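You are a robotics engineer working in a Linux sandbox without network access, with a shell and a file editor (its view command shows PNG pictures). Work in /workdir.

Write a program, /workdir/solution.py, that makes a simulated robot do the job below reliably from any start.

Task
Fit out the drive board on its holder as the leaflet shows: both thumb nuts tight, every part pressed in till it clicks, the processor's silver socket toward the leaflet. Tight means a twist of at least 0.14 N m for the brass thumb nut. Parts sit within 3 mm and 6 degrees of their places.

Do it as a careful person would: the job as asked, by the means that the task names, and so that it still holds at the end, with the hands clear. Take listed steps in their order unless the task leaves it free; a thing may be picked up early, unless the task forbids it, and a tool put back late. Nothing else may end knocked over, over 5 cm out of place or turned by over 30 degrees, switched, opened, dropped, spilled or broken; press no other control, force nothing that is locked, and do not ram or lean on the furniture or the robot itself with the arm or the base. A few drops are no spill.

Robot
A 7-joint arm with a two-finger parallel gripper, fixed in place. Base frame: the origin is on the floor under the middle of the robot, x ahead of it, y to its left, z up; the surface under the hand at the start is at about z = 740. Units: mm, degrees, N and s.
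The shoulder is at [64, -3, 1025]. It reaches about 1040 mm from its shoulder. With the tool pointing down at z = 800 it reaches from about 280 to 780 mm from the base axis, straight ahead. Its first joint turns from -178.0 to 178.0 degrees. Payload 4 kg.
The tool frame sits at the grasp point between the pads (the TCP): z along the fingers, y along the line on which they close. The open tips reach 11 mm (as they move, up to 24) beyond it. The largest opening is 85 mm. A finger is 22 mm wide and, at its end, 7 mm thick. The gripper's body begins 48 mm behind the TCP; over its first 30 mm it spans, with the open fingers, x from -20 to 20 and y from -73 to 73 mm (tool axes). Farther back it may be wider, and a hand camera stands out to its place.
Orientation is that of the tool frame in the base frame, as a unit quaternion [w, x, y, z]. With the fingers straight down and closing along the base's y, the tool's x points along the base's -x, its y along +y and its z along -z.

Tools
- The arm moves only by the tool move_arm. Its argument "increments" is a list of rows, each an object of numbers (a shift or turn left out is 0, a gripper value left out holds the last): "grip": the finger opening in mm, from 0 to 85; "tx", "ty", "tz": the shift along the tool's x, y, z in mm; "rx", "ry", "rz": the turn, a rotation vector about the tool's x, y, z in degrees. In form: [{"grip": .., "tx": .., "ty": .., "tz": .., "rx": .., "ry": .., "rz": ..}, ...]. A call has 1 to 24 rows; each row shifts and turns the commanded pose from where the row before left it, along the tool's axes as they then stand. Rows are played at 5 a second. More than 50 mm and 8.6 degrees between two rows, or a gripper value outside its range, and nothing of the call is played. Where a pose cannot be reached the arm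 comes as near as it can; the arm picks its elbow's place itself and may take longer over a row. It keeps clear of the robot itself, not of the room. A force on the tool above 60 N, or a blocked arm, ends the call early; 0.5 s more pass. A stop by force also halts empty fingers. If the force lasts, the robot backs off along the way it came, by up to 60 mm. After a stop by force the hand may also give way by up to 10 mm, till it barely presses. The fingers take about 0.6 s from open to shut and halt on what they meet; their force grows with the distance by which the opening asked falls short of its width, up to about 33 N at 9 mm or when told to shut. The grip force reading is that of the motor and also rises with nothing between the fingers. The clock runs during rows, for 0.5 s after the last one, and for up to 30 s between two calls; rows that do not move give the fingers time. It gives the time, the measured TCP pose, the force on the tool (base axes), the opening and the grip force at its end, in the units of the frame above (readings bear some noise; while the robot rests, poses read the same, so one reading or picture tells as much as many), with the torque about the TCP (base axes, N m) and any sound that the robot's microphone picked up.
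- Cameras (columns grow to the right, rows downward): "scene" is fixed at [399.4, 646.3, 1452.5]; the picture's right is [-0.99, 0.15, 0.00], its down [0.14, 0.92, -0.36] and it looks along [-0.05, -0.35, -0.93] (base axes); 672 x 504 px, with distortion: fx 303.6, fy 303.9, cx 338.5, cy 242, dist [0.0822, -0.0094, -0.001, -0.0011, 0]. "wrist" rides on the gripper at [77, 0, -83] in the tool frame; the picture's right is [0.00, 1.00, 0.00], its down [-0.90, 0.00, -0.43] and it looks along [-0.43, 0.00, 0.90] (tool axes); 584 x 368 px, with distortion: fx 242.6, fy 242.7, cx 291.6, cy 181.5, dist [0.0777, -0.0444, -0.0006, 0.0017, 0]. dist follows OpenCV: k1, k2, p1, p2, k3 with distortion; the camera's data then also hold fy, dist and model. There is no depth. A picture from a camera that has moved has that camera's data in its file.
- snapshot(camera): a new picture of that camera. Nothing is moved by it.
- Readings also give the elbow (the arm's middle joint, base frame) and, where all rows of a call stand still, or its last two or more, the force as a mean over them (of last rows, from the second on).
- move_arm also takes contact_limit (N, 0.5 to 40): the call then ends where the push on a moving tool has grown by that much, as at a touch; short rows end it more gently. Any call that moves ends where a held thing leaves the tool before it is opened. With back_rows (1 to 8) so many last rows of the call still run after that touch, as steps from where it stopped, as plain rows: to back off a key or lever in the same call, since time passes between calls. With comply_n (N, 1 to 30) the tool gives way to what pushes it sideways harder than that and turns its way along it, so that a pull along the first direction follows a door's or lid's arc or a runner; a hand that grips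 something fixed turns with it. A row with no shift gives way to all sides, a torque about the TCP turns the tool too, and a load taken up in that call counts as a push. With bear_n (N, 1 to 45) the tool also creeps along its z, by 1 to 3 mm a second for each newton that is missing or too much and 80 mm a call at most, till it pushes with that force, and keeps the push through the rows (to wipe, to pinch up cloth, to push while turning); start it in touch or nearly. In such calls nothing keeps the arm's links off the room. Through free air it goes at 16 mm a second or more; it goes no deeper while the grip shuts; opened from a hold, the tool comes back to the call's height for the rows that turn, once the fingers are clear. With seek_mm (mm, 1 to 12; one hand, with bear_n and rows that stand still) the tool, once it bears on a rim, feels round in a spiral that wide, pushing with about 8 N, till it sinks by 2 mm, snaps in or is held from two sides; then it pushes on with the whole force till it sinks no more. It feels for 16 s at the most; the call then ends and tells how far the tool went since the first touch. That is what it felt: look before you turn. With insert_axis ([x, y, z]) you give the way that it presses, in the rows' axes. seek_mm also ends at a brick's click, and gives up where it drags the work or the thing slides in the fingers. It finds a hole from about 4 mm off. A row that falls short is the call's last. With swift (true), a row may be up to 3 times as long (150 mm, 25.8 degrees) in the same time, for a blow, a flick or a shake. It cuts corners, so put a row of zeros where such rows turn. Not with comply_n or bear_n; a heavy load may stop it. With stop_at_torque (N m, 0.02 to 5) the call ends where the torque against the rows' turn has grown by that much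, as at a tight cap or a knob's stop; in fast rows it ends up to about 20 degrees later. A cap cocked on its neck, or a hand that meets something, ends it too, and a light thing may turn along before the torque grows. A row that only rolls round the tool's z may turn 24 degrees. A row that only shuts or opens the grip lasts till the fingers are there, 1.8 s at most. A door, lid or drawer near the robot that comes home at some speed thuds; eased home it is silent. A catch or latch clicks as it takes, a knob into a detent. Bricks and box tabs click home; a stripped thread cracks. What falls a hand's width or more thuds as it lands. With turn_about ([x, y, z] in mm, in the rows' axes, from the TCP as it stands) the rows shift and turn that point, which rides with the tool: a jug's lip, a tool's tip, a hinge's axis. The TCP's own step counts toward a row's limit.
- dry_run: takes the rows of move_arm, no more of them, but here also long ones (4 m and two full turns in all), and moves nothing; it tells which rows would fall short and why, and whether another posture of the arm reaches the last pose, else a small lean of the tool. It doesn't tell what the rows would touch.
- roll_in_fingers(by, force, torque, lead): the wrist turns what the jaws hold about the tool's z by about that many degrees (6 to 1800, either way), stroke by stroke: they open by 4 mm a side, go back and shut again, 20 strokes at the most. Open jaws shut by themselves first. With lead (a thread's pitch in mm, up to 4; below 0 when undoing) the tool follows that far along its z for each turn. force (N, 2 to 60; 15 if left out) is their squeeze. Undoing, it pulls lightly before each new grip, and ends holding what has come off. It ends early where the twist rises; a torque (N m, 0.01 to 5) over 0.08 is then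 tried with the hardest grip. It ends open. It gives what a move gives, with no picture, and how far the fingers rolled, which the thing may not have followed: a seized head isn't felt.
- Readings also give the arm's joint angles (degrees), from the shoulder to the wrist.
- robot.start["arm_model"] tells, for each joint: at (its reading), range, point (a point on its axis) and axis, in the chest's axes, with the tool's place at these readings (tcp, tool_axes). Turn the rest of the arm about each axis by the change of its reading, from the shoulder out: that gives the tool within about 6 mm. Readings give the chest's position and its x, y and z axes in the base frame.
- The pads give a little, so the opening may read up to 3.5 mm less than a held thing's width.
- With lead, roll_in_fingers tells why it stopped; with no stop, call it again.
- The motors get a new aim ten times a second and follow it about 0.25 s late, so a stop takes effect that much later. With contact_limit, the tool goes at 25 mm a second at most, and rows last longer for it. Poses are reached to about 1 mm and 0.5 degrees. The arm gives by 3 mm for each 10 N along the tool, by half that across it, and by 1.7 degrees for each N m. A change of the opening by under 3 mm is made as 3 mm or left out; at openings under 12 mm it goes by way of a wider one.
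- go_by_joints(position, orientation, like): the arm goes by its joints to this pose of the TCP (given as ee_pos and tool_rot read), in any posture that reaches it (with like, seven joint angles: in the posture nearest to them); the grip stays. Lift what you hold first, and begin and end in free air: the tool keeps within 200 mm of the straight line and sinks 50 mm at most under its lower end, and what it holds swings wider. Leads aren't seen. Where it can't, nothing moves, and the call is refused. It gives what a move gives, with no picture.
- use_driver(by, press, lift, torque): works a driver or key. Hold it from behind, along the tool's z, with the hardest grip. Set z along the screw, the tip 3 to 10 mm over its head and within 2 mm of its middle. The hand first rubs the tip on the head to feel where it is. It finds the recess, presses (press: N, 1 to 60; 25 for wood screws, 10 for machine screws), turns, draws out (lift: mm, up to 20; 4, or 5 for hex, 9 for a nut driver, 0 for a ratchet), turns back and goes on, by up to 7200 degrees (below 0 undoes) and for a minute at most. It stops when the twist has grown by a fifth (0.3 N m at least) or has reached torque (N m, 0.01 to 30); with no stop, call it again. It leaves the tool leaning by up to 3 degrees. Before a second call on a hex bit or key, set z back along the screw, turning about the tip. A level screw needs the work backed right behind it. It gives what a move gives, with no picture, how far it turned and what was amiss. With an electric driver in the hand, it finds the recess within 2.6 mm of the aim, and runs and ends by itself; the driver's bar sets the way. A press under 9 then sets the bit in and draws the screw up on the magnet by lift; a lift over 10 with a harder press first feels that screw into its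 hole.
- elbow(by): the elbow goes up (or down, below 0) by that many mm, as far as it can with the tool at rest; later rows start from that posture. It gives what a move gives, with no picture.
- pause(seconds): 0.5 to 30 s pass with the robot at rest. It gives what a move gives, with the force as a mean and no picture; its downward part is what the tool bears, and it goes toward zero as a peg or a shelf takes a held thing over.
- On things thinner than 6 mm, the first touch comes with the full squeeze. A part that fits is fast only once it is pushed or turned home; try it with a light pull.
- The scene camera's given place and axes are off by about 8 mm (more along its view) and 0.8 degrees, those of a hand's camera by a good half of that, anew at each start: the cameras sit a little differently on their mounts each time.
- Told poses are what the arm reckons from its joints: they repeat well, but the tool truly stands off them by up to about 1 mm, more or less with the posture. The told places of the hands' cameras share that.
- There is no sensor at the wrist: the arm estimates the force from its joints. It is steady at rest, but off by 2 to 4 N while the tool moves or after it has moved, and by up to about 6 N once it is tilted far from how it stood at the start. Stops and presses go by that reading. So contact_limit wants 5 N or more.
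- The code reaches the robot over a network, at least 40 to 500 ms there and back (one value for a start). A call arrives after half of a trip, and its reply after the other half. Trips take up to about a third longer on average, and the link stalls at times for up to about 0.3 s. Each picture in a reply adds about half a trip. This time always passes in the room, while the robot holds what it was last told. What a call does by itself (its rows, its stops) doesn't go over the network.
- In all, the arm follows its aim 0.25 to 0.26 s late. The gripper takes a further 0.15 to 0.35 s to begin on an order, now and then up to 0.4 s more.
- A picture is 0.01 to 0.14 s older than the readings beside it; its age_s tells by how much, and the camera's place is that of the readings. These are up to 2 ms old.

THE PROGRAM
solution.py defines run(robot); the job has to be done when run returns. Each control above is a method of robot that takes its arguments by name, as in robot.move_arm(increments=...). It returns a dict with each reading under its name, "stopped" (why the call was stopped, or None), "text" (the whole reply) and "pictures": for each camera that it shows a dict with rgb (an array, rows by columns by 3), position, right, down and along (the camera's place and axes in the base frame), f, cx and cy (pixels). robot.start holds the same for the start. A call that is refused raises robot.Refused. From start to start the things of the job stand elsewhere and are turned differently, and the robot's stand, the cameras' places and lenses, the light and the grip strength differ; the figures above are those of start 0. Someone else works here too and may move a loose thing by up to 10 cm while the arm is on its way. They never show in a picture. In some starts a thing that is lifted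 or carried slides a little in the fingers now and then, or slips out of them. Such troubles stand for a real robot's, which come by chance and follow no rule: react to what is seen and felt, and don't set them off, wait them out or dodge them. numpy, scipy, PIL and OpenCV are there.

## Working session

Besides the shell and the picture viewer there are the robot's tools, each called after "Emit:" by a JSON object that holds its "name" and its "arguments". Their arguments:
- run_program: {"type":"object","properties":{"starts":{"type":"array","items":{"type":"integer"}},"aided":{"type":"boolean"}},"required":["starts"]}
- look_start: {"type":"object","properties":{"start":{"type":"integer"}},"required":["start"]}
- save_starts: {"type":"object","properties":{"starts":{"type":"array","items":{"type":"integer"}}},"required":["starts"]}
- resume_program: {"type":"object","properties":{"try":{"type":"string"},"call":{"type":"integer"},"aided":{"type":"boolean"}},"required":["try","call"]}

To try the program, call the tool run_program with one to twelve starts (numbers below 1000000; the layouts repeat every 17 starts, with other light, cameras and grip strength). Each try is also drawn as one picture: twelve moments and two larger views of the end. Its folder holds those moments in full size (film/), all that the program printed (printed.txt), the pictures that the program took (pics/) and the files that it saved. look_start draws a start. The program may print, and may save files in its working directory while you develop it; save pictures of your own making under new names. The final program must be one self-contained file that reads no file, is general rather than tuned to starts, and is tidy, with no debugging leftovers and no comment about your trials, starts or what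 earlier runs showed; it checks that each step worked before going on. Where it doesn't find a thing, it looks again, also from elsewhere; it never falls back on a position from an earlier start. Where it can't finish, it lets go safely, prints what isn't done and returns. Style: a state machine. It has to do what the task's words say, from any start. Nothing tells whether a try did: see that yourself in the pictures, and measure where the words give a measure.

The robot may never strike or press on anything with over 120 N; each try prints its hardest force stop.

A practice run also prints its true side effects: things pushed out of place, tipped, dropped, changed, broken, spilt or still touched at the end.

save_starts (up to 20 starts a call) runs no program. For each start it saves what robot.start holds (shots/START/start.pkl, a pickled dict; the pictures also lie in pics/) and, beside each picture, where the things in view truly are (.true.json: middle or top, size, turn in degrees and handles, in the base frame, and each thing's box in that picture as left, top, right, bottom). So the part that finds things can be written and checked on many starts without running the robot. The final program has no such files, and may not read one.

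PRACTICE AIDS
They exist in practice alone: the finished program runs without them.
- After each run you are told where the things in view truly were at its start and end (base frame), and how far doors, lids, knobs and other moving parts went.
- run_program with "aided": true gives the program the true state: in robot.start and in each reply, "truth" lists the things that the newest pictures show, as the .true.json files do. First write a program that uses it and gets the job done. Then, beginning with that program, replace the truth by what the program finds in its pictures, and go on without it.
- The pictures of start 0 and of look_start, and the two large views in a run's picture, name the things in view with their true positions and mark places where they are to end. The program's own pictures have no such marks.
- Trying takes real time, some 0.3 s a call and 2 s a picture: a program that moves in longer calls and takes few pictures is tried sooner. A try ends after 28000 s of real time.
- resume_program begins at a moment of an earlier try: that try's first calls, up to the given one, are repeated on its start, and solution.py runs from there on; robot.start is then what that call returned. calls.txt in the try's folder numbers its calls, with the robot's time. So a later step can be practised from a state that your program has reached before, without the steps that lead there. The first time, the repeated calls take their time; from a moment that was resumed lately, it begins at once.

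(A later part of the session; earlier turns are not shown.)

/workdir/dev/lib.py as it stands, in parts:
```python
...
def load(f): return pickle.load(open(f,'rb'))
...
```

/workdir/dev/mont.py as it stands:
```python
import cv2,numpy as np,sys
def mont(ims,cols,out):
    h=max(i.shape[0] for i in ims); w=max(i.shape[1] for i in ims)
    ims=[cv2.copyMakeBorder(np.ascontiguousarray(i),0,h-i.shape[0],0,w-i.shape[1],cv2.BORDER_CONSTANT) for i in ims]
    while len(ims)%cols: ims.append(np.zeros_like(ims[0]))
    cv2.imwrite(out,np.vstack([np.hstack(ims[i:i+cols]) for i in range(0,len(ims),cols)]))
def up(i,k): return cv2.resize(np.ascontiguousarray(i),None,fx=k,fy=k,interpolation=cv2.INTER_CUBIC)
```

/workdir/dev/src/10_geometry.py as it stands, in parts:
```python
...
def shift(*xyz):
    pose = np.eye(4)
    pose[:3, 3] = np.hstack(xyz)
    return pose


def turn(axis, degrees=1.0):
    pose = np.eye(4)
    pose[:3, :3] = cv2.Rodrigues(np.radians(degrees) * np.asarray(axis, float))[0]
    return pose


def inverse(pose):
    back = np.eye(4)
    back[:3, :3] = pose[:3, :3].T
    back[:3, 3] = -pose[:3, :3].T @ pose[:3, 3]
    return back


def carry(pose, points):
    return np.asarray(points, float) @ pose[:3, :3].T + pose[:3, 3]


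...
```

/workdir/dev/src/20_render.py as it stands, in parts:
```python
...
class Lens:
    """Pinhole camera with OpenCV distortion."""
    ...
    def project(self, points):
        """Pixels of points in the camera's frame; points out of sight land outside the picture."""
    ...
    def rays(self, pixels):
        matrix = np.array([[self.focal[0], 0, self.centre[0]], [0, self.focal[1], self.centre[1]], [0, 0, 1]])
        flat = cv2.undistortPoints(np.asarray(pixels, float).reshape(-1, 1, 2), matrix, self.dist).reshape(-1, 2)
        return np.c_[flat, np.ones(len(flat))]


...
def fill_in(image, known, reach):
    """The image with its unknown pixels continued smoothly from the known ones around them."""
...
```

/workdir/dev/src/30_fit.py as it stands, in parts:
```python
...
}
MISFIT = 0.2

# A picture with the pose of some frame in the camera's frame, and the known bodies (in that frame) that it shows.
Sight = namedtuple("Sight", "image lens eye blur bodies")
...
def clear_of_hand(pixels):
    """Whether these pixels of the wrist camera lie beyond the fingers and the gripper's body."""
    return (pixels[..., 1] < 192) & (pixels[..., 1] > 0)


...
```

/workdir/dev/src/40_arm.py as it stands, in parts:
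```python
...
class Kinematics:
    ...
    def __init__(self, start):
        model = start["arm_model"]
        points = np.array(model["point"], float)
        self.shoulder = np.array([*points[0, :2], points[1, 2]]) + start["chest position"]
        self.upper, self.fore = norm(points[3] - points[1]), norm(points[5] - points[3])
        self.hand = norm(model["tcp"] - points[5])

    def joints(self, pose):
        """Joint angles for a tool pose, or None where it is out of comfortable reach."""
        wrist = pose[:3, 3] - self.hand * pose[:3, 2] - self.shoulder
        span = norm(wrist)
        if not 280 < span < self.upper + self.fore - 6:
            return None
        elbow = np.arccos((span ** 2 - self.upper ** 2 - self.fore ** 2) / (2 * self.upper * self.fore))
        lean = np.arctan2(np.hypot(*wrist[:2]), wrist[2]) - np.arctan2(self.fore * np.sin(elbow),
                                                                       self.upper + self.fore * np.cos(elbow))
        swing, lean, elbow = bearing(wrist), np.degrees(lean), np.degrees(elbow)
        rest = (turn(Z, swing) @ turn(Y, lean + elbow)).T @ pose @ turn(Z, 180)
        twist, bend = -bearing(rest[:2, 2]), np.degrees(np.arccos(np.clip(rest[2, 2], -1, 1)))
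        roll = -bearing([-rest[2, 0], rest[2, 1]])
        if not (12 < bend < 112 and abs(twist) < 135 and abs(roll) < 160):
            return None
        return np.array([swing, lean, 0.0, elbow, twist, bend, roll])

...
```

Emit:
{"name": "run_program", "arguments": {"starts": [1,4], "aided": true}}

```text
start 1: the program ran to its end; ended at 117 s after 69 calls; force stops 0; side effects: none; picture: runs/023_start1/film.png
truly, at the start (base frame, mm): green drive board middle [473.0, 274.0, 754.0], turned -99.0 degrees; brass thumb nut middle [841.0, 382.0, 747.0], turned -128.0 degrees; brass thumb nut middle [658.0, 385.0, 747.0], turned -125.0 degrees; blue processor module middle [470.0, 136.0, 747.0], turned 13.0 degrees; red motor driver middle [750.0, 195.0, 747.0], turned -116.0 degrees; purple motor driver middle [842.0, 111.0, 747.0], turned 4.0 degrees; white motor driver middle [707.0, -83.0, 747.0], turned -45.0 degrees; orange relay middle [465.0, 67.0, 748.0], turned 35.0 degrees; round buzzer middle [500.0, 17.0, 749.0], turned 98.0 degrees; yellow fuse middle [815.0, 193.0, 742.0], turned -98.0 degrees; green terminal block middle [675.0, 35.0, 746.0], turned -142.0 degrees; green terminal block middle [634.0, -95.0, 746.0], turned -120.0 degrees; grey speed knob middle [554.0, 151.0, 748.0], turned 62.0 degrees; small gripper middle [615.0, -155.0, 801.0], turned -90.0 degrees; grey fuse stand middle [790.0, 120.0, 744.0], turned -90.0 degrees; wooden gripper stand middle [615.0, -155.0, 786.0], turned -90.0 degrees
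truly, at the end (base frame, mm): green drive board middle [473.0, 274.0, 754.0], turned -99.0 degrees; brass thumb nut middle [841.0, 382.0, 747.0], turned -128.0 degrees; brass thumb nut middle [658.0, 385.0, 747.0], turned -125.0 degrees; blue processor module middle [470.0, 136.0, 747.0], turned 13.0 degrees; red motor driver middle [750.0, 195.0, 747.0], turned -116.0 degrees; purple motor driver middle [842.0, 111.0, 747.0], turned 4.0 degrees; white motor driver middle [707.0, -83.0, 747.0], turned -45.0 degrees; orange relay middle [465.0, 67.0, 748.0], turned 35.0 degrees; round buzzer middle [500.0, 17.0, 749.0], turned 98.0 degrees; yellow fuse middle [815.0, 193.0, 742.0], turned -98.0 degrees; green terminal block middle [675.0, 35.0, 746.0], turned -142.0 degrees; green terminal block middle [634.0, -95.0, 746.0], turned -120.0 degrees; grey speed knob middle [554.0, 151.0, 748.0], turned 62.0 degrees
byjoints
holder [676. 194. 740.] 1.3404055
13

start 4: the program ran to its end; ended at 120 s after 69 calls; force stops 0; side effects: none; picture: runs/023_start4/film.png
truly, at the start (base frame, mm): green drive board middle [702.0, 347.0, 754.0], turned 19.0 degrees; brass thumb nut middle [598.0, 137.0, 747.0], turned 127.0 degrees; blue processor module middle [754.0, -35.0, 747.0], turned 161.0 degrees; red motor driver middle [550.0, 15.0, 747.0], turned 73.0 degrees; purple motor driver middle [573.0, 73.0, 747.0], turned -79.0 degrees; white motor driver middle [632.0, -25.0, 747.0], turned 137.0 degrees; orange relay middle [625.0, -110.0, 748.0], turned 4.0 degrees; round buzzer middle [659.0, 36.0, 749.0], turned -56.0 degrees; yellow fuse middle [707.0, -122.0, 742.0], turned 21.0 degrees; green terminal block middle [837.0,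 -25.0, 746.0], turned 45.0 degrees; green terminal block middle [868.0, 125.0, 746.0], turned -149.0 degrees; grey speed knob middle [686.0, -45.0, 748.0], turned -124.0 degrees; small gripper middle [665.0, -205.0, 801.0], turned -90.0 degrees; wooden gripper stand middle [665.0, -205.0, 786.0], turned -90.0 degrees; grey fuse stand middle [840.0, 70.0, 744.0], turned -90.0 degrees
truly, at the end (base frame, mm): green drive board middle [702.0, 347.0, 754.0], turned 19.0 degrees; brass thumb nut middle [598.0, 137.0, 747.0], turned 127.0 degrees; brass thumb nut middle [836.0, 317.0, 747.0], turned 91.0 degrees; blue processor module middle [754.0, -35.0, 747.0], turned 161.0 degrees; red motor driver middle [550.0, 15.0, 747.0], turned 73.0 degrees; purple motor driver middle [573.0, 73.0, 747.0], turned -79.0 degrees; white motor driver middle [632.0, -25.0, 747.0], turned 137.0 degrees; orange relay middle [625.0, -110.0, 748.0], turned 4.0 degrees; round buzzer middle [659.0, 36.0, 749.0], turned -56.0 degrees; yellow fuse middle [707.0, -122.0, 742.0], turned 21.0 degrees; green terminal block middle [837.0, -25.0, 746.0], turned 45.0 degrees; green terminal block middle [868.0, 125.0, 746.0], turned -149.0 degrees; grey speed knob middle [686.0, -45.0, 748.0], turned -124.0 degrees; grey fuse stand middle [840.0, 70.0, 744.0], turned -90.0 degrees
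byjoints
holder [718. 156. 740.] 1.3262322
13
```

Emit:
{"name": "run_program", "arguments": {"starts": [0,2,3,5,6,7,8,9,10,11,12,13], "aided": true}}

```text
start 0: the program ran to its end; ended at 121 s after 64 calls; force stops 0; side effects: none; picture: runs/024_start0/film.png
truly, at the start (base frame, mm): green drive board middle [566.0, 505.0, 754.0], turned -119.0 degrees; brass thumb nut middle [700.0, 376.0, 747.0], turned 135.0 degrees; brass thumb nut middle [422.0, 102.0, 747.0], turned -146.0 degrees; blue processor module middle [446.0, 322.0, 747.0], turned -7.0 degrees; red motor driver middle [600.0, -82.0, 747.0], turned 89.0 degrees; purple motor driver middle [343.0, 4.0, 747.0], turned 10.0 degrees; white motor driver middle [767.0, -50.0, 747.0], turned 148.0 degrees; orange relay middle [435.0, 178.0, 748.0], turned 92.0 degrees; round buzzer middle [645.0, 256.0, 749.0], turned 141.0 degrees; yellow fuse middle [604.0, 44.0, 742.0], turned 67.0 degrees; green terminal block middle [579.0, 333.0, 746.0], turned -114.0 degrees; green terminal block middle [521.0, 21.0, 746.0], turned 51.0 degrees; grey speed knob middle [639.0, -82.0, 748.0], turned 28.0 degrees
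truly, at the end (base frame, mm): green drive board middle [566.0, 505.0, 754.0], turned -119.0 degrees; brass thumb nut middle [700.0, 376.0, 747.0], turned 135.0 degrees; brass thumb nut middle [422.0, 102.0, 747.0], turned -146.0 degrees; blue processor module middle [446.0, 322.0, 747.0], turned -7.0 degrees; purple motor driver middle [343.0, 4.0, 747.0], turned 10.0 degrees; white motor driver middle [767.0, -50.0, 747.0], turned 148.0 degrees; orange relay middle [435.0, 178.0, 748.0], turned 92.0 degrees; round buzzer middle [645.0, 256.0, 749.0], turned 141.0 degrees; yellow fuse middle [604.0, 44.0, 742.0], turned 67.0 degrees; green terminal block middle [579.0, 333.0, 746.0], turned -114.0 degrees; green terminal block middle [521.0, 21.0, 746.0], turned 51.0 degrees; grey speed knob middle [639.0, -82.0, 748.0], turned 28.0 degrees
holder [570. 200. 740.] 1.3515847
13
none purple motor driver
none brass thumb nut

start 2: the program ran to its end; ended at 109 s after 64 calls; force stops 0; side effects: none; picture: runs/024_start2/film.png
truly, at the start (base frame, mm): green drive board middle [533.0, 477.0, 754.0], turned 106.0 degrees; brass thumb nut middle [504.0, 206.0, 747.0], turned -150.0 degrees; brass thumb nut middle [647.0, 382.0, 747.0], turned -108.0 degrees; blue processor module middle [542.0, 44.0, 747.0], turned 89.0 degrees; red motor driver middle [715.0, 171.0, 747.0], turned 86.0 degrees; purple motor driver middle [749.0, 12.0, 747.0], turned -121.0 degrees; white motor driver middle [506.0, 282.0, 747.0], turned -129.0 degrees; orange relay middle [418.0, 16.0, 748.0], turned -49.0 degrees; round buzzer middle [390.0, 207.0, 749.0], turned -133.0 degrees; yellow fuse middle [607.0, -90.0, 742.0], turned 59.0 degrees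; green terminal block middle [589.0, -35.0, 746.0], turned 101.0 degrees; green terminal block middle [762.0, 206.0, 746.0], turned 147.0 degrees; grey speed knob middle [796.0, 354.0, 748.0], turned -119.0 degrees; small gripper middle [565.0, -155.0, 801.0], turned -90.0 degrees; wooden gripper stand middle [565.0, -155.0, 786.0], turned -90.0 degrees; grey fuse stand middle [740.0, 120.0, 744.0], turned -90.0 degrees
truly, at the end (base frame, mm): green drive board middle [533.0, 477.0, 754.0], turned 106.0 degrees; brass thumb nut middle [504.0, 206.0, 747.0], turned -150.0 degrees; brass thumb nut middle [647.0, 382.0, 747.0], turned -108.0 degrees; blue processor module middle [542.0, 44.0, 747.0], turned 89.0 degrees; red motor driver middle [715.0, 171.0, 747.0], turned 86.0 degrees; purple motor driver middle [749.0, 12.0, 747.0], turned -121.0 degrees; white motor driver middle [506.0, 282.0, 747.0], turned -129.0 degrees; orange relay middle [418.0, 16.0, 748.0], turned -49.0 degrees; round buzzer middle [390.0, 207.0, 749.0], turned -133.0 degrees; yellow fuse middle [607.0, -90.0, 742.0], turned 59.0 degrees; green terminal block middle [589.0, -35.0, 746.0], turned 101.0 degrees; green terminal block middle [762.0, 206.0, 746.0], turned 147.0 degrees; grey speed knob middle [796.0, 354.0, 748.0], turned -119.0 degrees
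byjoints
holder [626. 196. 740.] 1.330308
13
none orange relay
none round buzzer

start 3: the program ran to its end; ended at 123 s after 69 calls; force stops 0; side effects: none; picture: runs/024_start3/film.png
truly, at the start (base frame, mm): green drive board middle [738.0, 369.0, 754.0], turned 51.0 degrees; brass thumb nut middle [829.0, -63.0, 747.0], turned 134.0 degrees; brass thumb nut middle [510.0, 157.0, 747.0], turned -115.0 degrees; blue processor module middle [505.0, 22.0, 747.0], turned -99.0 degrees; red motor driver middle [760.0, -39.0, 747.0], turned 106.0 degrees; purple motor driver middle [756.0, 227.0, 747.0], turned 111.0 degrees; white motor driver middle [577.0, -73.0, 747.0], turned 154.0 degrees; orange relay middle [651.0, -112.0, 748.0], turned -95.0 degrees; round buzzer middle [540.0, 108.0, 749.0], turned 31.0 degrees; yellow fuse middle [771.0, 132.0, 742.0], turned 108.0 degrees; green terminal block middle [604.0, -159.0, 746.0], turned 103.0 degrees; green terminal block middle [519.0, -124.0, 746.0], turned 54.0 degrees; grey speed knob middle [465.0, -54.0, 748.0], turned 88.0 degrees; small gripper middle [615.0, -255.0, 801.0], turned -90.0 degrees; wooden gripper stand middle [615.0, -255.0, 786.0], turned -90.0 degrees; wrist servo middle [604.0, -345.0, 772.0], turned -90.0 degrees
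truly, at the end (base frame, mm): green drive board middle [738.0, 369.0, 754.0], turned 51.0 degrees; brass thumb nut middle [829.0, -63.0, 747.0], turned 134.0 degrees; brass thumb nut middle [510.0, 157.0, 747.0], turned -115.0 degrees; blue processor module middle [505.0, 22.0, 747.0], turned -99.0 degrees; red motor driver middle [760.0, -39.0, 747.0], turned 106.0 degrees; purple motor driver middle [756.0, 227.0, 747.0], turned 111.0 degrees; white motor driver middle [577.0, -73.0, 747.0], turned 154.0 degrees; orange relay middle [651.0, -112.0, 748.0], turned -95.0 degrees; round buzzer middle [540.0, 108.0, 749.0], turned 31.0 degrees; yellow fuse middle [771.0, 132.0, 742.0], turned 108.0 degrees; green terminal block middle [604.0, -159.0, 746.0], turned 103.0 degrees; green terminal block middle [519.0, -124.0, 746.0], turned 54.0 degrees; grey speed knob middle [465.0, -54.0, 748.0], turned 88.0 degrees; board leaflet middle [971.0, 129.0, 873.0], turned -89.0 degrees; grey fuse stand middle [790.0, 20.0, 744.0], turned -90.0 degrees
truly, parts that move: flat brown box lid flap turns from 90 (shut) to 0 (open) degrees: 0 at the start, 0 to 0 on the way, 0 at the end
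holder [670.  96. 740.] 1.3244483
13

start 5: the program ran to its end; ended at 124 s after 69 calls; force stops 0; side effects: none; picture: runs/024_start5/film.png
truly, at the start (base frame, mm): green drive board middle [752.0, 486.0, 754.0], turned 30.0 degrees; brass thumb nut middle [462.0, 184.0, 747.0], turned 46.0 degrees; brass thumb nut middle [550.0, 116.0, 747.0], turned -68.0 degrees; blue processor module middle [475.0, 128.0, 747.0], turned -20.0 degrees; red motor driver middle [720.0, 248.0, 747.0], turned 178.0 degrees; purple motor driver middle [646.0, 11.0, 747.0], turned 152.0 degrees; white motor driver middle [514.0, 379.0, 747.0], turned 166.0 degrees; orange relay middle [519.0, 243.0, 748.0], turned 46.0 degrees; round buzzer middle [524.0, 66.0, 749.0], turned 73.0 degrees; yellow fuse middle [744.0, -34.0, 742.0], turned -166.0 degrees; green terminal block middle [745.0, 111.0, 746.0], turned 100.0 degrees; green terminal block middle [595.0, 66.0, 746.0], turned 34.0 degrees; grey speed knob middle [684.0, 74.0, 748.0], turned -32.0 degrees; small gripper middle [565.0, -105.0, 801.0], turned -90.0 degrees; wrist servo middle [554.0, -195.0, 772.0], turned -90.0 degrees; wooden gripper stand middle [565.0, -105.0, 786.0], turned -90.0 degrees
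truly, at the end (base frame, mm): green drive board middle [752.0, 486.0, 754.0], turned 30.0 degrees; brass thumb nut middle [462.0, 184.0, 747.0], turned 46.0 degrees; brass thumb nut middle [550.0, 116.0, 747.0], turned -68.0 degrees; blue processor module middle [475.0, 128.0, 747.0], turned -20.0 degrees; red motor driver middle [720.0, 248.0, 747.0], turned 178.0 degrees; purple motor driver middle [646.0, 11.0, 747.0], turned 152.0 degrees; white motor driver middle [514.0, 379.0, 747.0], turned 166.0 degrees; orange relay middle [519.0, 243.0, 748.0], turned 46.0 degrees; round buzzer middle [524.0, 66.0, 749.0], turned 73.0 degrees; yellow fuse middle [744.0, -34.0, 742.0], turned -166.0 degrees; green terminal block middle [745.0, 111.0, 746.0], turned 100.0 degrees; green terminal block middle [595.0, 66.0, 746.0], turned 34.0 degrees; grey speed knob middle [684.0, 74.0, 748.0], turned -32.0 degrees; grey fuse stand middle [740.0, 170.0, 744.0], turned -90.0 degrees
holder [622. 240. 740.] 1.3467374
13

start 6: the program ran to its end; ended at 136 s after 67 calls; force stops 0; side effects: none; picture: runs/024_start6/film.png
truly, at the start (base frame, mm): green drive board middle [497.0, 309.0, 754.0], turned 153.0 degrees; brass thumb nut middle [485.0, 130.0, 747.0], turned -67.0 degrees; brass thumb nut middle [749.0, 29.0, 747.0], turned 113.0 degrees; blue processor module middle [537.0, -126.0, 747.0], turned 20.0 degrees; red motor driver middle [617.0, -78.0, 747.0], turned -171.0 degrees; purple motor driver middle [744.0, -48.0, 747.0], turned 145.0 degrees; white motor driver middle [594.0, -173.0, 747.0], turned 171.0 degrees; orange relay middle [373.0, -124.0, 748.0], turned 101.0 degrees; round buzzer middle [637.0, 222.0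, 749.0], turned 173.0 degrees; yellow fuse middle [725.0, 209.0, 742.0], turned 58.0 degrees; green terminal block middle [681.0, 236.0, 746.0], turned 107.0 degrees; green terminal block middle [468.0, 9.0, 746.0], turned -92.0 degrees; grey speed knob middle [608.0, -123.0, 748.0], turned -150.0 degrees; small gripper middle [515.0, -255.0, 801.0], turned -90.0 degrees; wooden gripper stand middle [515.0, -255.0, 786.0], turned -90.0 degrees; wrist servo middle [504.0, -345.0, 772.0], turned -90.0 degrees
truly, at the end (base frame, mm): green drive board middle [497.0, 309.0, 754.0], turned 153.0 degrees; brass thumb nut middle [485.0, 130.0, 747.0], turned -67.0 degrees; brass thumb nut middle [749.0, 29.0, 747.0], turned 113.0 degrees; blue processor module middle [537.0, -126.0, 747.0], turned 20.0 degrees; red motor driver middle [617.0, -78.0, 747.0], turned -171.0 degrees; purple motor driver middle [744.0, -48.0, 747.0], turned 145.0 degrees; white motor driver middle [594.0, -173.0, 747.0], turned 171.0 degrees; orange relay middle [373.0, -124.0, 748.0], turned 101.0 degrees; round buzzer middle [637.0, 222.0, 749.0], turned 173.0 degrees; yellow fuse middle [725.0, 209.0, 742.0], turned 58.0 degrees; green terminal block middle [681.0, 236.0, 746.0], turned 107.0 degrees; green terminal block middle [468.0, 9.0, 746.0], turned -92.0 degrees; grey speed knob middle [608.0, -123.0, 748.0], turned -150.0 degrees; grey fuse stand middle [690.0, 20.0, 744.0], turned -90.0 degrees
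truly, parts that move: flat brown box lid flap turns from 90 (shut) to 0 (open) degrees: 0 at the start, 0 to 0 on the way, 0 at the end
holder [570. 100. 740.] 1.3273876
13
none orange relay

start 7: the program ran to its end; ended at 104 s after 61 calls; force stops 0; side effects: none; picture: runs/024_start7/film.png
truly, at the start (base frame, mm): green drive board middle [530.0, 345.0, 754.0], turned -40.0 degrees; brass thumb nut middle [672.0, 322.0, 747.0], turned -98.0 degrees; brass thumb nut middle [648.0, -93.0, 747.0], turned -34.0 degrees; blue processor module middle [476.0, -54.0, 747.0], turned -1.0 degrees; red motor driver middle [526.0, -50.0, 747.0], turned -11.0 degrees; purple motor driver middle [409.0, 90.0, 747.0], turned 67.0 degrees; white motor driver middle [359.0, -96.0, 747.0], turned -120.0 degrees; orange relay middle [677.0, 82.0, 748.0], turned -124.0 degrees; round buzzer middle [562.0, -190.0, 749.0], turned -167.0 degrees; yellow fuse middle [603.0, -173.0, 742.0], turned -145.0 degrees; green terminal block middle [741.0, -88.0, 746.0], turned 56.0 degrees; green terminal block middle [367.0, -26.0, 746.0], turned 51.0 degrees; grey speed knob middle [418.0, 142.0, 748.0], turned 65.0 degrees; small gripper middle [515.0, -255.0, 801.0], turned -90.0 degrees; wrist servo middle [504.0, -345.0, 772.0], turned -90.0 degrees; wooden gripper stand middle [515.0, -255.0, 786.0], turned -90.0 degrees
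truly, at the end (base frame, mm): green drive board middle [530.0, 345.0, 754.0], turned -40.0 degrees; brass thumb nut middle [672.0, 322.0, 747.0], turned -98.0 degrees; brass thumb nut middle [648.0, -93.0, 747.0], turned -34.0 degrees; blue processor module middle [476.0, -54.0, 747.0], turned -1.0 degrees; red motor driver middle [526.0, -50.0, 747.0], turned -11.0 degrees; purple motor driver middle [409.0, 90.0, 747.0], turned 67.0 degrees; white motor driver middle [359.0, -96.0, 747.0], turned -120.0 degrees; orange relay middle [677.0, 82.0, 748.0], turned -124.0 degrees; round buzzer middle [562.0, -190.0, 749.0], turned -167.0 degrees; yellow fuse middle [603.0, -173.0, 742.0], turned -145.0 degrees; green terminal block middle [741.0, -88.0, 746.0], turned 56.0 degrees; green terminal block middle [367.0, -26.0, 746.0], turned 51.0 degrees; grey speed knob middle [418.0, 142.0, 748.0], turned 65.0 degrees; grey fuse stand middle [690.0, 20.0, 744.0], turned -90.0 degrees
truly, parts that move: flat brown box lid flap turns from 90 (shut) to 0 (open) degrees: 0 at the start, 0 to 0 on the way, 0 at the end
holder [578. 104. 740.] 1.3341484
13
none white motor driver
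none green terminal block
none purple motor driver
none grey speed knob

start 8: the program ran to its end; ended at 118 s after 66 calls; force stops 0; side effects: none; picture: runs/024_start8/film.png
truly, at the start (base frame, mm): green drive board middle [595.0, 414.0, 754.0], turned -22.0 degrees; brass thumb nut middle [731.0, -146.0, 747.0], turned 143.0 degrees; brass thumb nut middle [733.0, 76.0, 747.0], turned -118.0 degrees; blue processor module middle [471.0, -87.0, 747.0], turned 168.0 degrees; red motor driver middle [537.0, -191.0, 747.0], turned 22.0 degrees; purple motor driver middle [459.0, 78.0, 747.0], turned -109.0 degrees; white motor driver middle [720.0, 277.0, 747.0], turned 164.0 degrees; orange relay middle [573.0, 262.0, 748.0], turned 24.0 degrees; round buzzer middle [396.0, -146.0, 749.0], turned 132.0 degrees; yellow fuse middle [574.0, -76.0, 742.0], turned -172.0 degrees; green terminal block middle [530.0, -119.0, 746.0], turned -137.0 degrees; green terminal block middle [627.0, 226.0, 746.0], turned 33.0 degrees; grey speed knob middle [685.0, 207.0, 748.0], turned -126.0 degrees; small gripper middle [515.0, -255.0, 801.0], turned -90.0 degrees; wooden gripper stand middle [515.0, -255.0, 786.0], turned -90.0 degrees; wrist servo middle [504.0, -345.0, 772.0], turned -90.0 degrees
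truly, at the end (base frame, mm): green drive board middle [595.0, 414.0, 754.0], turned -22.0 degrees; brass thumb nut middle [731.0, -146.0, 747.0], turned 143.0 degrees; brass thumb nut middle [733.0, 76.0, 747.0], turned -118.0 degrees; blue processor module middle [471.0, -87.0, 747.0], turned 168.0 degrees; red motor driver middle [537.0, -191.0, 747.0], turned 22.0 degrees; purple motor driver middle [459.0, 78.0, 747.0], turned -109.0 degrees; white motor driver middle [720.0, 277.0, 747.0], turned 164.0 degrees; orange relay middle [573.0, 262.0, 748.0], turned 24.0 degrees; round buzzer middle [396.0, -146.0, 749.0], turned 132.0 degrees; yellow fuse middle [574.0, -76.0, 742.0], turned -172.0 degrees; green terminal block middle [530.0, -119.0, 746.0], turned -137.0 degrees; green terminal block middle [627.0, 226.0, 746.0], turned 33.0 degrees; grey speed knob middle [685.0, 207.0, 748.0], turned -126.0 degrees
truly, parts that move: flat brown box lid flap turns from 90 (shut) to 0 (open) degrees: 0 at the start, 0 to 0 on the way, 0 at the end
byjoints
holder [570.  98. 740.] 1.3359996
13
none round buzzer

start 9: the program ran to its end; ended at 123 s after 66 calls; force stops 0; side effects: none; picture: runs/024_start9/film.png
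truly, at the start (base frame, mm): green drive board middle [555.0, 431.0, 754.0], turned 162.0 degrees; brass thumb nut middle [439.0, 23.0, 747.0], turned -42.0 degrees; brass thumb nut middle [748.0, 204.0, 747.0], turned -116.0 degrees; blue processor module middle [592.0, 23.0, 747.0], turned -96.0 degrees; red motor driver middle [494.0, -12.0, 747.0], turned 96.0 degrees; purple motor driver middle [727.0, -79.0, 747.0], turned 63.0 degrees; white motor driver middle [500.0, 177.0, 747.0], turned 145.0 degrees; orange relay middle [439.0, 252.0, 748.0], turned -156.0 degrees; round buzzer middle [691.0, 42.0, 749.0], turned 11.0 degrees; yellow fuse middle [635.0, -50.0, 742.0], turned 175.0 degrees; green terminal block middle [770.0, 66.0, 746.0], turned -25.0 degrees; green terminal block middle [507.0, 59.0, 746.0], turned -169.0 degrees; grey speed knob middle [774.0, 363.0, 748.0], turned -151.0 degrees
truly, at the end (base frame, mm): green drive board middle [555.0, 431.0, 754.0], turned 162.0 degrees; brass thumb nut middle [439.0, 23.0, 747.0], turned -42.0 degrees; brass thumb nut middle [748.0, 204.0, 747.0], turned -116.0 degrees; blue processor module middle [592.0, 23.0, 747.0], turned -96.0 degrees; red motor driver middle [494.0, -12.0, 747.0], turned 96.0 degrees; purple motor driver middle [727.0, -79.0, 747.0], turned 63.0 degrees; white motor driver middle [500.0, 177.0, 747.0], turned 145.0 degrees; orange relay middle [439.0, 252.0, 748.0], turned -156.0 degrees; round buzzer middle [691.0, 42.0, 749.0], turned 11.0 degrees; yellow fuse middle [635.0, -50.0, 742.0], turned 175.0 degrees; green terminal block middle [770.0, 66.0, 746.0], turned -25.0 degrees; green terminal block middle [507.0, 59.0, 746.0], turned -169.0 degrees; grey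 speed knob middle [774.0, 363.0, 748.0], turned -151.0 degrees; grey fuse stand middle [740.0, 120.0, 744.0], turned -90.0 degrees
holder [620. 200. 740.] 1.3243492
13
none brass thumb nut

start 10: the program ran to its end; ended at 137 s after 67 calls; force stops 0; side effects: none; picture: runs/024_start10/film.png
truly, at the start (base frame, mm): green drive board middle [421.0, 303.0, 754.0], turned -13.0 degrees; brass thumb nut middle [669.0, 384.0, 747.0], turned -47.0 degrees; brass thumb nut middle [521.0, 54.0, 747.0], turned -178.0 degrees; blue processor module middle [662.0, 9.0, 747.0], turned 61.0 degrees; red motor driver middle [755.0, 176.0, 747.0], turned -49.0 degrees; purple motor driver middle [418.0, 105.0, 747.0], turned 111.0 degrees; white motor driver middle [713.0, 230.0, 747.0], turned 7.0 degrees; orange relay middle [510.0, 126.0, 748.0], turned -105.0 degrees; round buzzer middle [622.0, 285.0, 749.0], turned 150.0 degrees; yellow fuse middle [590.0, -96.0, 742.0], turned 8.0 degrees; green terminal block middle [786.0, 260.0, 746.0], turned 66.0 degrees; green terminal block middle [569.0, -8.0, 746.0], turned 90.0 degrees; grey speed knob middle [659.0, 336.0, 748.0], turned 50.0 degrees; small gripper middle [565.0, -205.0, 801.0], turned -90.0 degrees; wooden gripper stand middle [565.0, -205.0, 786.0], turned -90.0 degrees; wrist servo middle [554.0, -295.0, 772.0], turned -90.0 degrees
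truly, at the end (base frame, mm): green drive board middle [421.0, 303.0, 754.0], turned -13.0 degrees; brass thumb nut middle [669.0, 384.0, 747.0], turned -47.0 degrees; brass thumb nut middle [521.0, 54.0, 747.0], turned -178.0 degrees; blue processor module middle [662.0, 9.0, 747.0], turned 61.0 degrees; red motor driver middle [755.0, 176.0, 747.0], turned -49.0 degrees; purple motor driver middle [418.0, 105.0, 747.0], turned 111.0 degrees; white motor driver middle [713.0, 230.0, 747.0], turned 7.0 degrees; orange relay middle [510.0, 126.0, 748.0], turned -105.0 degrees; round buzzer middle [622.0, 285.0, 749.0], turned 150.0 degrees; yellow fuse middle [590.0, -96.0, 742.0], turned 8.0 degrees; green terminal block middle [786.0, 260.0, 746.0], turned 66.0 degrees; green terminal block middle [494.0, -38.0, 746.0], turned 98.0 degrees; grey speed knob middle [659.0, 336.0, 748.0], turned 50.0 degrees
holder [632. 144. 740.] 1.3285921
13
none purple motor driver

start 11: the program ran to its end; ended at 117 s after 66 calls; force stops 0; side effects: none; picture: runs/024_start11/film.png
truly, at the start (base frame, mm): green drive board middle [662.0, 524.0, 754.0], turned 146.0 degrees; brass thumb nut middle [428.0, 385.0, 747.0], turned 8.0 degrees; brass thumb nut middle [435.0, 454.0, 747.0], turned 129.0 degrees; blue processor module middle [381.0, 290.0, 747.0], turned 2.0 degrees; red motor driver middle [454.0, 331.0, 747.0], turned 11.0 degrees; purple motor driver middle [543.0, 60.0, 747.0], turned 61.0 degrees; white motor driver middle [448.0, 56.0, 747.0], turned -74.0 degrees; orange relay middle [751.0, 254.0, 748.0], turned -50.0 degrees; round buzzer middle [632.0, 80.0, 749.0], turned -72.0 degrees; yellow fuse middle [567.0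, 140.0, 745.0], turned -51.0 degrees; green terminal block middle [495.0, 54.0, 746.0], turned 166.0 degrees; green terminal block middle [554.0, 14.0, 746.0], turned -114.0 degrees; grey speed knob middle [718.0, 113.0, 748.0], turned -89.0 degrees
truly, at the end (base frame, mm): green drive board middle [662.0, 524.0, 754.0], turned 146.0 degrees; brass thumb nut middle [428.0, 385.0, 747.0], turned 8.0 degrees; brass thumb nut middle [435.0, 454.0, 747.0], turned 129.0 degrees; blue processor module middle [381.0, 290.0, 747.0], turned 2.0 degrees; red motor driver middle [454.0, 331.0, 747.0], turned 11.0 degrees; purple motor driver middle [543.0, 60.0, 747.0], turned 61.0 degrees; white motor driver middle [448.0, 56.0, 747.0], turned -74.0 degrees; orange relay middle [751.0, 254.0, 748.0], turned -50.0 degrees; round buzzer middle [632.0, 80.0, 749.0], turned -72.0 degrees; yellow fuse middle [567.0, 140.0, 745.0], turned -51.0 degrees; green terminal block middle [495.0, 54.0, 746.0], turned 166.0 degrees; green terminal block middle [554.0, 14.0, 746.0], turned -114.0 degrees; grey speed knob middle [718.0, 113.0, 748.0], turned -89.0 degrees; grey fuse stand middle [690.0, 170.0, 744.0], turned -90.0 degrees
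holder [570. 240. 740.] 1.3431455
13
none white motor driver

start 12: the program ran to its end; ended at 114 s after 68 calls; force stops 0; side effects: none; picture: runs/024_start12/film.png
truly, at the start (base frame, mm): green drive board middle [535.0, 454.0, 754.0], turned -149.0 degrees; brass thumb nut middle [728.0, 368.0, 747.0], turned -94.0 degrees; brass thumb nut middle [494.0, 270.0, 747.0], turned -54.0 degrees; blue processor module middle [443.0, 186.0, 747.0], turned 54.0 degrees; red motor driver middle [661.0, 7.0, 747.0], turned 168.0 degrees; purple motor driver middle [510.0, 146.0, 747.0], turned 139.0 degrees; white motor driver middle [719.0, 274.0, 747.0], turned 155.0 degrees; orange relay middle [543.0, 10.0, 748.0], turned 15.0 degrees; round buzzer middle [724.0, 225.0, 749.0], turned 37.0 degrees; yellow fuse middle [784.0, 302.0, 742.0], turned 147.0 degrees; green terminal block middle [632.0, 68.0, 746.0], turned -98.0 degrees; green terminal block middle [705.0, 70.0, 746.0], turned 176.0 degrees; grey speed knob middle [460.0, -29.0, 748.0], turned -110.0 degrees
truly, at the end (base frame, mm): green drive board middle [535.0, 454.0, 754.0], turned -149.0 degrees; brass thumb nut middle [728.0, 368.0, 747.0], turned -94.0 degrees; brass thumb nut middle [494.0, 270.0, 747.0], turned -54.0 degrees; blue processor module middle [443.0, 186.0, 747.0], turned 54.0 degrees; red motor driver middle [661.0, 7.0, 747.0], turned 168.0 degrees; purple motor driver middle [510.0, 146.0, 747.0], turned 139.0 degrees; white motor driver middle [719.0, 274.0, 747.0], turned 155.0 degrees; orange relay middle [543.0, 10.0, 748.0], turned 15.0 degrees; round buzzer middle [724.0, 225.0, 749.0], turned 37.0 degrees; yellow fuse middle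 [784.0, 302.0, 742.0], turned 147.0 degrees; green terminal block middle [632.0, 68.0, 746.0], turned -98.0 degrees; green terminal block middle [705.0, 70.0, 746.0], turned 176.0 degrees; grey speed knob middle [460.0, -29.0, 748.0], turned -110.0 degrees
holder [628. 198. 740.] 1.3287648
13

start 13: the program ran to its end; ended at 100 s after 64 calls; force stops 0; side effects: none; picture: runs/024_start13/film.png
truly, at the start (base frame, mm): green drive board middle [455.0, 271.0, 754.0], turned 16.0 degrees; brass thumb nut middle [524.0, 150.0, 747.0], turned 100.0 degrees; brass thumb nut middle [690.0, -74.0, 747.0], turned 33.0 degrees; blue processor module middle [634.0, -61.0, 747.0], turned -10.0 degrees; red motor driver middle [772.0, 121.0, 747.0], turned -71.0 degrees; purple motor driver middle [396.0, -44.0, 747.0], turned -154.0 degrees; white motor driver middle [455.0, 35.0, 747.0], turned -163.0 degrees; orange relay middle [534.0, -60.0, 748.0], turned -154.0 degrees; round buzzer middle [471.0, 121.0, 749.0], turned -140.0 degrees; yellow fuse middle [473.0, -113.0, 742.0], turned -175.0 degrees; green terminal block middle [729.0, 104.0, 746.0], turned 16.0 degrees; green terminal block middle [602.0, -189.0, 746.0], turned -117.0 degrees; grey speed knob middle [564.0, -113.0, 748.0], turned -113.0 degrees; grey fuse stand middle [740.0, 20.0, 744.0], turned -90.0 degrees
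truly, at the end (base frame, mm): green drive board middle [455.0, 271.0, 754.0], turned 16.0 degrees; brass thumb nut middle [524.0, 150.0, 747.0], turned 100.0 degrees; brass thumb nut middle [690.0, -74.0, 747.0], turned 33.0 degrees; blue processor module middle [634.0, -61.0, 747.0], turned -10.0 degrees; red motor driver middle [772.0, 121.0, 747.0], turned -71.0 degrees; purple motor driver middle [396.0, -44.0, 747.0], turned -154.0 degrees; white motor driver middle [455.0, 35.0, 747.0], turned -163.0 degrees; orange relay middle [534.0, -60.0, 748.0], turned -154.0 degrees; round buzzer middle [471.0, 121.0, 749.0], turned -140.0 degrees; yellow fuse middle [473.0, -113.0, 742.0], turned -175.0 degrees; green terminal block middle [729.0, 104.0, 746.0], turned 16.0 degrees; green terminal block middle [602.0, -189.0, 746.0], turned -117.0 degrees; grey speed knob middle [564.0, -113.0, 748.0], turned -113.0 degrees
truly, parts that move: flat brown box lid flap turns from 90 (shut) to 0 (open) degrees: 0 at the start, 0 to 0 on the way, 0 at the end
holder [626.  92. 740.] 1.3437698
13
none purple motor driver
none white motor driver
```

Emit:
{"name": "run_program", "arguments": {"starts": [14,15,16], "aided": true}}

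```text
start 14: the program ran to its end; ended at 115 s after 65 calls; force stops 0; side effects: none; picture: runs/025_start14/film.png
truly, at the start (base frame, mm): green drive board middle [570.0, 390.0, 754.0], turned 0.0 degrees; brass thumb nut middle [735.0, 327.0, 747.0], turned 7.0 degrees; brass thumb nut middle [649.0, 483.0, 747.0], turned 101.0 degrees; blue processor module middle [510.0, -85.0, 747.0], turned -26.0 degrees; red motor driver middle [673.0, 178.0, 747.0], turned 107.0 degrees; purple motor driver middle [400.0, 112.0, 747.0], turned 152.0 degrees; white motor driver middle [361.0, 161.0, 747.0], turned -164.0 degrees; orange relay middle [716.0, -48.0, 748.0], turned 175.0 degrees; round buzzer middle [556.0, 305.0, 749.0], turned 24.0 degrees; yellow fuse middle [442.0, 241.0, 742.0], turned -61.0 degrees; green terminal block middle [732.0, 239.0, 746.0], turned 71.0 degrees; green terminal block middle [522.0, 34.0, 746.0], turned -43.0 degrees; grey speed knob middle [636.0, 39.0, 748.0], turned -98.0 degrees; small gripper middle [515.0, -155.0, 801.0], turned -90.0 degrees; wrist servo middle [504.0, -245.0, 772.0], turned -90.0 degrees; wooden gripper stand middle [515.0, -155.0, 786.0], turned -90.0 degrees
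truly, at the end (base frame, mm): green drive board middle [570.0, 390.0, 754.0], turned 0.0 degrees; brass thumb nut middle [735.0, 327.0, 747.0], turned 7.0 degrees; brass thumb nut middle [649.0, 483.0, 747.0], turned 101.0 degrees; blue processor module middle [510.0, -85.0, 747.0], turned -26.0 degrees; red motor driver middle [673.0, 178.0, 747.0], turned 107.0 degrees; purple motor driver middle [400.0, 112.0, 747.0], turned 152.0 degrees; white motor driver middle [361.0, 161.0, 747.0], turned -164.0 degrees; orange relay middle [716.0, -48.0, 748.0], turned 175.0 degrees; round buzzer middle [556.0, 305.0, 749.0], turned 24.0 degrees; yellow fuse middle [442.0, 241.0, 742.0], turned -61.0 degrees; green terminal block middle [732.0, 239.0, 746.0], turned 71.0 degrees; green terminal block middle [522.0, 34.0, 746.0], turned -43.0 degrees; grey speed knob middle [636.0, 39.0, 748.0], turned -98.0 degrees; board leaflet middle [876.0, 219.0, 873.0], turned -89.0 degrees; grey fuse stand middle [690.0, 120.0, 744.0], turned -90.0 degrees
holder [574. 194. 740.] 1.340248
13
none purple motor driver
none white motor driver

start 15: the program ran to its end; ended at 122 s after 67 calls; force stops 0; side effects: none; picture: runs/025_start15/film.png
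truly, at the start (base frame, mm): green drive board middle [467.0, 612.0, 754.0], turned -109.0 degrees; brass thumb nut middle [684.0, 213.0, 747.0], turned -158.0 degrees; brass thumb nut middle [639.0, 564.0, 747.0], turned 31.0 degrees; blue processor module middle [517.0, 166.0, 747.0], turned -165.0 degrees; red motor driver middle [410.0, 266.0, 747.0], turned -126.0 degrees; purple motor driver middle [394.0, 180.0, 747.0], turned 164.0 degrees; white motor driver middle [666.0, 268.0, 747.0], turned -86.0 degrees; orange relay middle [413.0, 439.0, 748.0], turned -79.0 degrees; round buzzer middle [488.0, 233.0, 749.0], turned -59.0 degrees; yellow fuse middle [426.0, 328.0, 742.0], turned -179.0 degrees; green terminal block middle [417.0, 382.0, 746.0], turned -163.0 degrees; green terminal block middle [711.0, 149.0, 746.0], turned 94.0 degrees; grey speed knob middle [635.0, 190.0, 748.0], turned -160.0 degrees; small gripper middle [515.0, 45.0, 801.0], turned -90.0 degrees; wooden gripper stand middle [515.0, 45.0, 786.0], turned -90.0 degrees; wrist servo middle [504.0, -45.0, 772.0], turned -90.0 degrees
truly, at the end (base frame, mm): green drive board middle [467.0, 612.0, 754.0], turned -109.0 degrees; brass thumb nut middle [684.0, 213.0, 747.0], turned -158.0 degrees; brass thumb nut middle [639.0, 564.0, 747.0], turned 31.0 degrees; blue processor module middle [517.0, 166.0, 747.0], turned -165.0 degrees; red motor driver middle [410.0, 266.0, 747.0], turned -126.0 degrees; purple motor driver middle [394.0, 180.0, 747.0], turned 164.0 degrees; white motor driver middle [666.0, 268.0, 747.0], turned -86.0 degrees; orange relay middle [413.0, 439.0, 748.0], turned -79.0 degrees; round buzzer middle [488.0, 233.0, 749.0], turned -59.0 degrees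; yellow fuse middle [426.0, 328.0, 742.0], turned -179.0 degrees; green terminal block middle [417.0, 382.0, 746.0], turned -163.0 degrees; green terminal block middle [711.0, 149.0, 746.0], turned 94.0 degrees; grey speed knob middle [635.0, 190.0, 748.0], turned -160.0 degrees; grey fuse stand middle [690.0, 320.0, 744.0], turned -90.0 degrees
byjoints
holder [580. 400. 740.] 1.3279729
13
none purple motor driver

start 16: the program ran to its end; ended at 123 s after 68 calls; force stops 0; side effects: none; picture: runs/025_start16/film.png
truly, at the start (base frame, mm): green drive board middle [490.0, 375.0, 754.0], turned 55.0 degrees; brass thumb nut middle [498.0, -90.0, 747.0], turned -107.0 degrees; brass thumb nut middle [468.0, 193.0, 747.0], turned -84.0 degrees; blue processor module middle [772.0, 5.0, 747.0], turned -102.0 degrees; red motor driver middle [546.0, 20.0, 747.0], turned -133.0 degrees; purple motor driver middle [667.0, -1.0, 747.0], turned 131.0 degrees; white motor driver middle [685.0, 369.0, 747.0], turned -55.0 degrees; orange relay middle [667.0, -89.0, 748.0], turned 149.0 degrees; round buzzer middle [742.0, -125.0, 749.0], turned 13.0 degrees; yellow fuse middle [755.0, 218.0, 742.0], turned -70.0 degrees; green terminal block middle [747.0, 146.0, 746.0], turned 83.0 degrees; green terminal block middle [580.0, -99.0, 746.0], turned -126.0 degrees; grey speed knob middle [594.0, -24.0, 748.0], turned -143.0 degrees
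truly, at the end (base frame, mm): green drive board middle [490.0, 375.0, 754.0], turned 55.0 degrees; brass thumb nut middle [498.0, -90.0, 747.0], turned -107.0 degrees; brass thumb nut middle [468.0, 193.0, 747.0], turned -84.0 degrees; blue processor module middle [772.0, 5.0, 747.0], turned -102.0 degrees; red motor driver middle [546.0, 20.0, 747.0], turned -133.0 degrees; purple motor driver middle [667.0, -1.0, 747.0], turned 131.0 degrees; white motor driver middle [685.0, 369.0, 747.0], turned -55.0 degrees; orange relay middle [667.0, -89.0, 748.0], turned 149.0 degrees; round buzzer middle [742.0, -125.0, 749.0], turned 13.0 degrees; yellow fuse middle [755.0, 218.0, 742.0], turned -70.0 degrees; green terminal block middle [747.0, 146.0, 746.0], turned 83.0 degrees; green terminal block middle [580.0, -99.0, 746.0], turned -126.0 degrees; grey speed knob middle [594.0, -24.0, 748.0], turned -143.0 degrees
holder [616. 144. 740.] 1.3571317
13
```

```bash
cd /workdir/dev; sed -i 's/if not 280 < span/if not 255 < span/' src/40_arm.py
cat > src/55_view.py <<'E'
# ---------------------------------------------------------------------------
# The wrist camera
# ---------------------------------------------------------------------------

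TOLD_MOUNT = shift(76.8, 0, -83.3) @ turn(Y, -25.5) @ turn(Z, 90)


class Optics:
    """What is known of the wrist camera: its lens, its place on the hand and its blur."""

    def __init__(self, picture):
        self.lens, self.mount, self.blur = Lens(picture), TOLD_MOUNT, 0.8


class View:
    """A wrist picture, scaled so that the table is white, and the pose of the hand that took it."""

    def __init__(self, picture, optics):
        camera = shift(picture["position"])
        axes = np.array([picture["right"], picture["down"], picture["along"]], float).T
        camera[:3, :3] = Rotation.from_matrix(axes).as_matrix()
        self.hand, self.optics, self.lens = camera @ inverse(TOLD_MOUNT), optics, optics.lens
        image = picture["rgb"].astype(np.float32)
        samples = image[:FREE_ROWS:3, ::3].reshape(-1, 3)
        light = samples.mean(1)
        plain = (light > 0.6 * np.percentile(light, 95)) & (np.ptp(samples, axis=1) < 0.3 * light)
        self.image = image / np.median(samples[plain] if plain.any() else samples, axis=0)

    @property
    def camera(self):
        return self.hand @ self.optics.mount

    def sight(self, bodies=()):
        return Sight(self.image, self.lens, inverse(self.camera), self.optics.blur, bodies)

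    def pixels(self, points):
        return self.lens.project(carry(inverse(self.camera), points))

    def shows(self, point, margin=0):
        column, row = self.pixels(point)
        return margin < column < self.lens.width - margin and margin < row < FREE_ROWS - margin

    def point(self, pixel, height):
        """Where the ray through a pixel meets the level plane at that height."""
        ray, origin = self.camera[:3, :3] @ self.lens.rays(pixel)[0], self.camera[:3, 3]
        return origin + ray * (height - origin[2]) / ray[2]

    def silhouette(self, bodies):
        """The pixels that these bodies cover."""
        mask = np.zeros(self.image.shape[:2], np.uint8)
        for shape, pose in bodies:
            for corners in np.split(carry(inverse(self.camera) @ pose, shape.corners), shape.first[1:]):
                ends = np.linspace(corners, np.roll(corners, 1, axis=0), 6).reshape(-1, 3)
                if (ends[:, 2] > 20).any():
                    outline = self.lens.project(ends[ends[:, 2] > 20]).clip(-3e3, 3e3)
                    cv2.fillConvexPoly(mask, cv2.convexHull(np.round(outline).astype(np.int32)), 1)
        return mask > 0

    def against_table(self):
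        """The picture over the bare table's local colour, and the pixels that show something else."""
        image = cv2.GaussianBlur(self.image, (0, 0), 0.7)
        small = cv2.resize(image, None, fx=0.25, fy=0.25, interpolation=cv2.INTER_AREA)
        bare = (colourfulness(small) < 0.08) & (abs(small.mean(2) - 0.95) < 0.25)
        table = cv2.resize(fill_in(small, bare, 4), image.shape[1::-1], interpolation=cv2.INTER_LINEAR)
        ratio = image / np.maximum(table, 0.3)
        light = ratio.mean(2)
        return ratio, (colourfulness(ratio) > 0.16) | (light < 0.58) | (light > 1.17)

    def edge_blur(self):
        """The blur of the sharpest strong edges, from how much a further smoothing flattens them."""
        def slope(smoothing):
            grey = cv2.GaussianBlur(self.image[:FREE_ROWS].mean(2), (0, 0), smoothing)
            return np.hypot(*np.gradient(grey))
        fine, coarse = slope(0.6), slope(2.0)
        ridge = (fine > 0.7 * np.percentile(fine, 99.8)) & (fine >= cv2.dilate(fine, np.ones((3, 3))))
        ratio = np.percentile(fine[ridge] / coarse[ridge], 30) ** 2
        return float(np.sqrt(np.clip((4.0 - 0.36 * ratio) / (ratio - 1) - 0.45, 0.3, 2.5)))


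def colourfulness(image):
    return np.ptp(image, axis=-1) / (image.mean(-1) + 0.15)


E
python3 - <<'E'
s=open('src/30_fit.py').read()
s=s.replace("(pixels[..., 1] < 192)","(pixels[..., 1] < FREE_ROWS)").replace("MISFIT = 0.2\n","MISFIT = 0.2\nFREE_ROWS = 192\n")
open('src/30_fit.py','w').write(s)
E
cat >> lib.py <<'E'
RUNS={s:glob.glob(f'/workdir/runs/02[345]_start{s}')[0] for s in range(17)}
def views_of(s,pre,optics=None):
    P=[load(f) for f in sorted(glob.glob(f'{RUNS[s]}/{pre}[0-9]*.pkl'))]; o=optics or Optics(P[0]); V=[View(p,o) for p in P]
    for v,p in zip(V,P): v.p=p
    return V
def bgr(im,k=170): return np.clip(im*k,0,255).astype(np.uint8)[:,:,::-1]
E
cat > v3.py <<'E'
from lib import *
ims=[]
for s,i in ((1,6),(4,6),(11,1),(13,6),(2,4),(12,2)):
    v=views_of(s,'s')[i]; t=time.time(); r,m=v.against_table(); print(time.time()-t,[round(w.edge_blur(),2) for w in views_of(s,'h')])
    a=bgr(v.image)[:192].copy(); b=bgr(r)[:192].copy(); b[m[:192]]=(0,0,255); ims+=[a,b]
mont(ims,2,'a.png')
E
python3 v3.py
```

```text
0.0325160026550293 [0.55, 0.55, 0.55, 0.55, 0.55, 0.55, 0.55, 0.55, 0.55, 0.55, 0.55, 0.55]
0.030597448348999023 [0.55, 0.55, 0.55, 0.55, 0.55, 0.55, 0.55, 0.55, 0.55, 0.55, 0.55, 0.55]
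0.030490875244140625 [0.55, 0.55, 0.55, 0.55, 0.55, 0.55, 0.55, 0.55, 0.55, 0.55, 0.55, 0.55]
0.029468059539794922 [0.55, 0.55, 0.55, 0.55, 0.55, 0.55, 0.55, 0.55, 0.55, 0.55, 0.55, 0.55]
0.028264284133911133 [0.55, 0.55, 0.55, 0.55, 0.55, 0.55, 0.55, 0.55, 0.55, 0.55, 0.55, 0.55]
0.02950286865234375 [0.55, 0.55, 0.55, 0.55, 0.55, 0.55, 0.55, 0.55, 0.55, 0.55, 0.55, 0.55]
```

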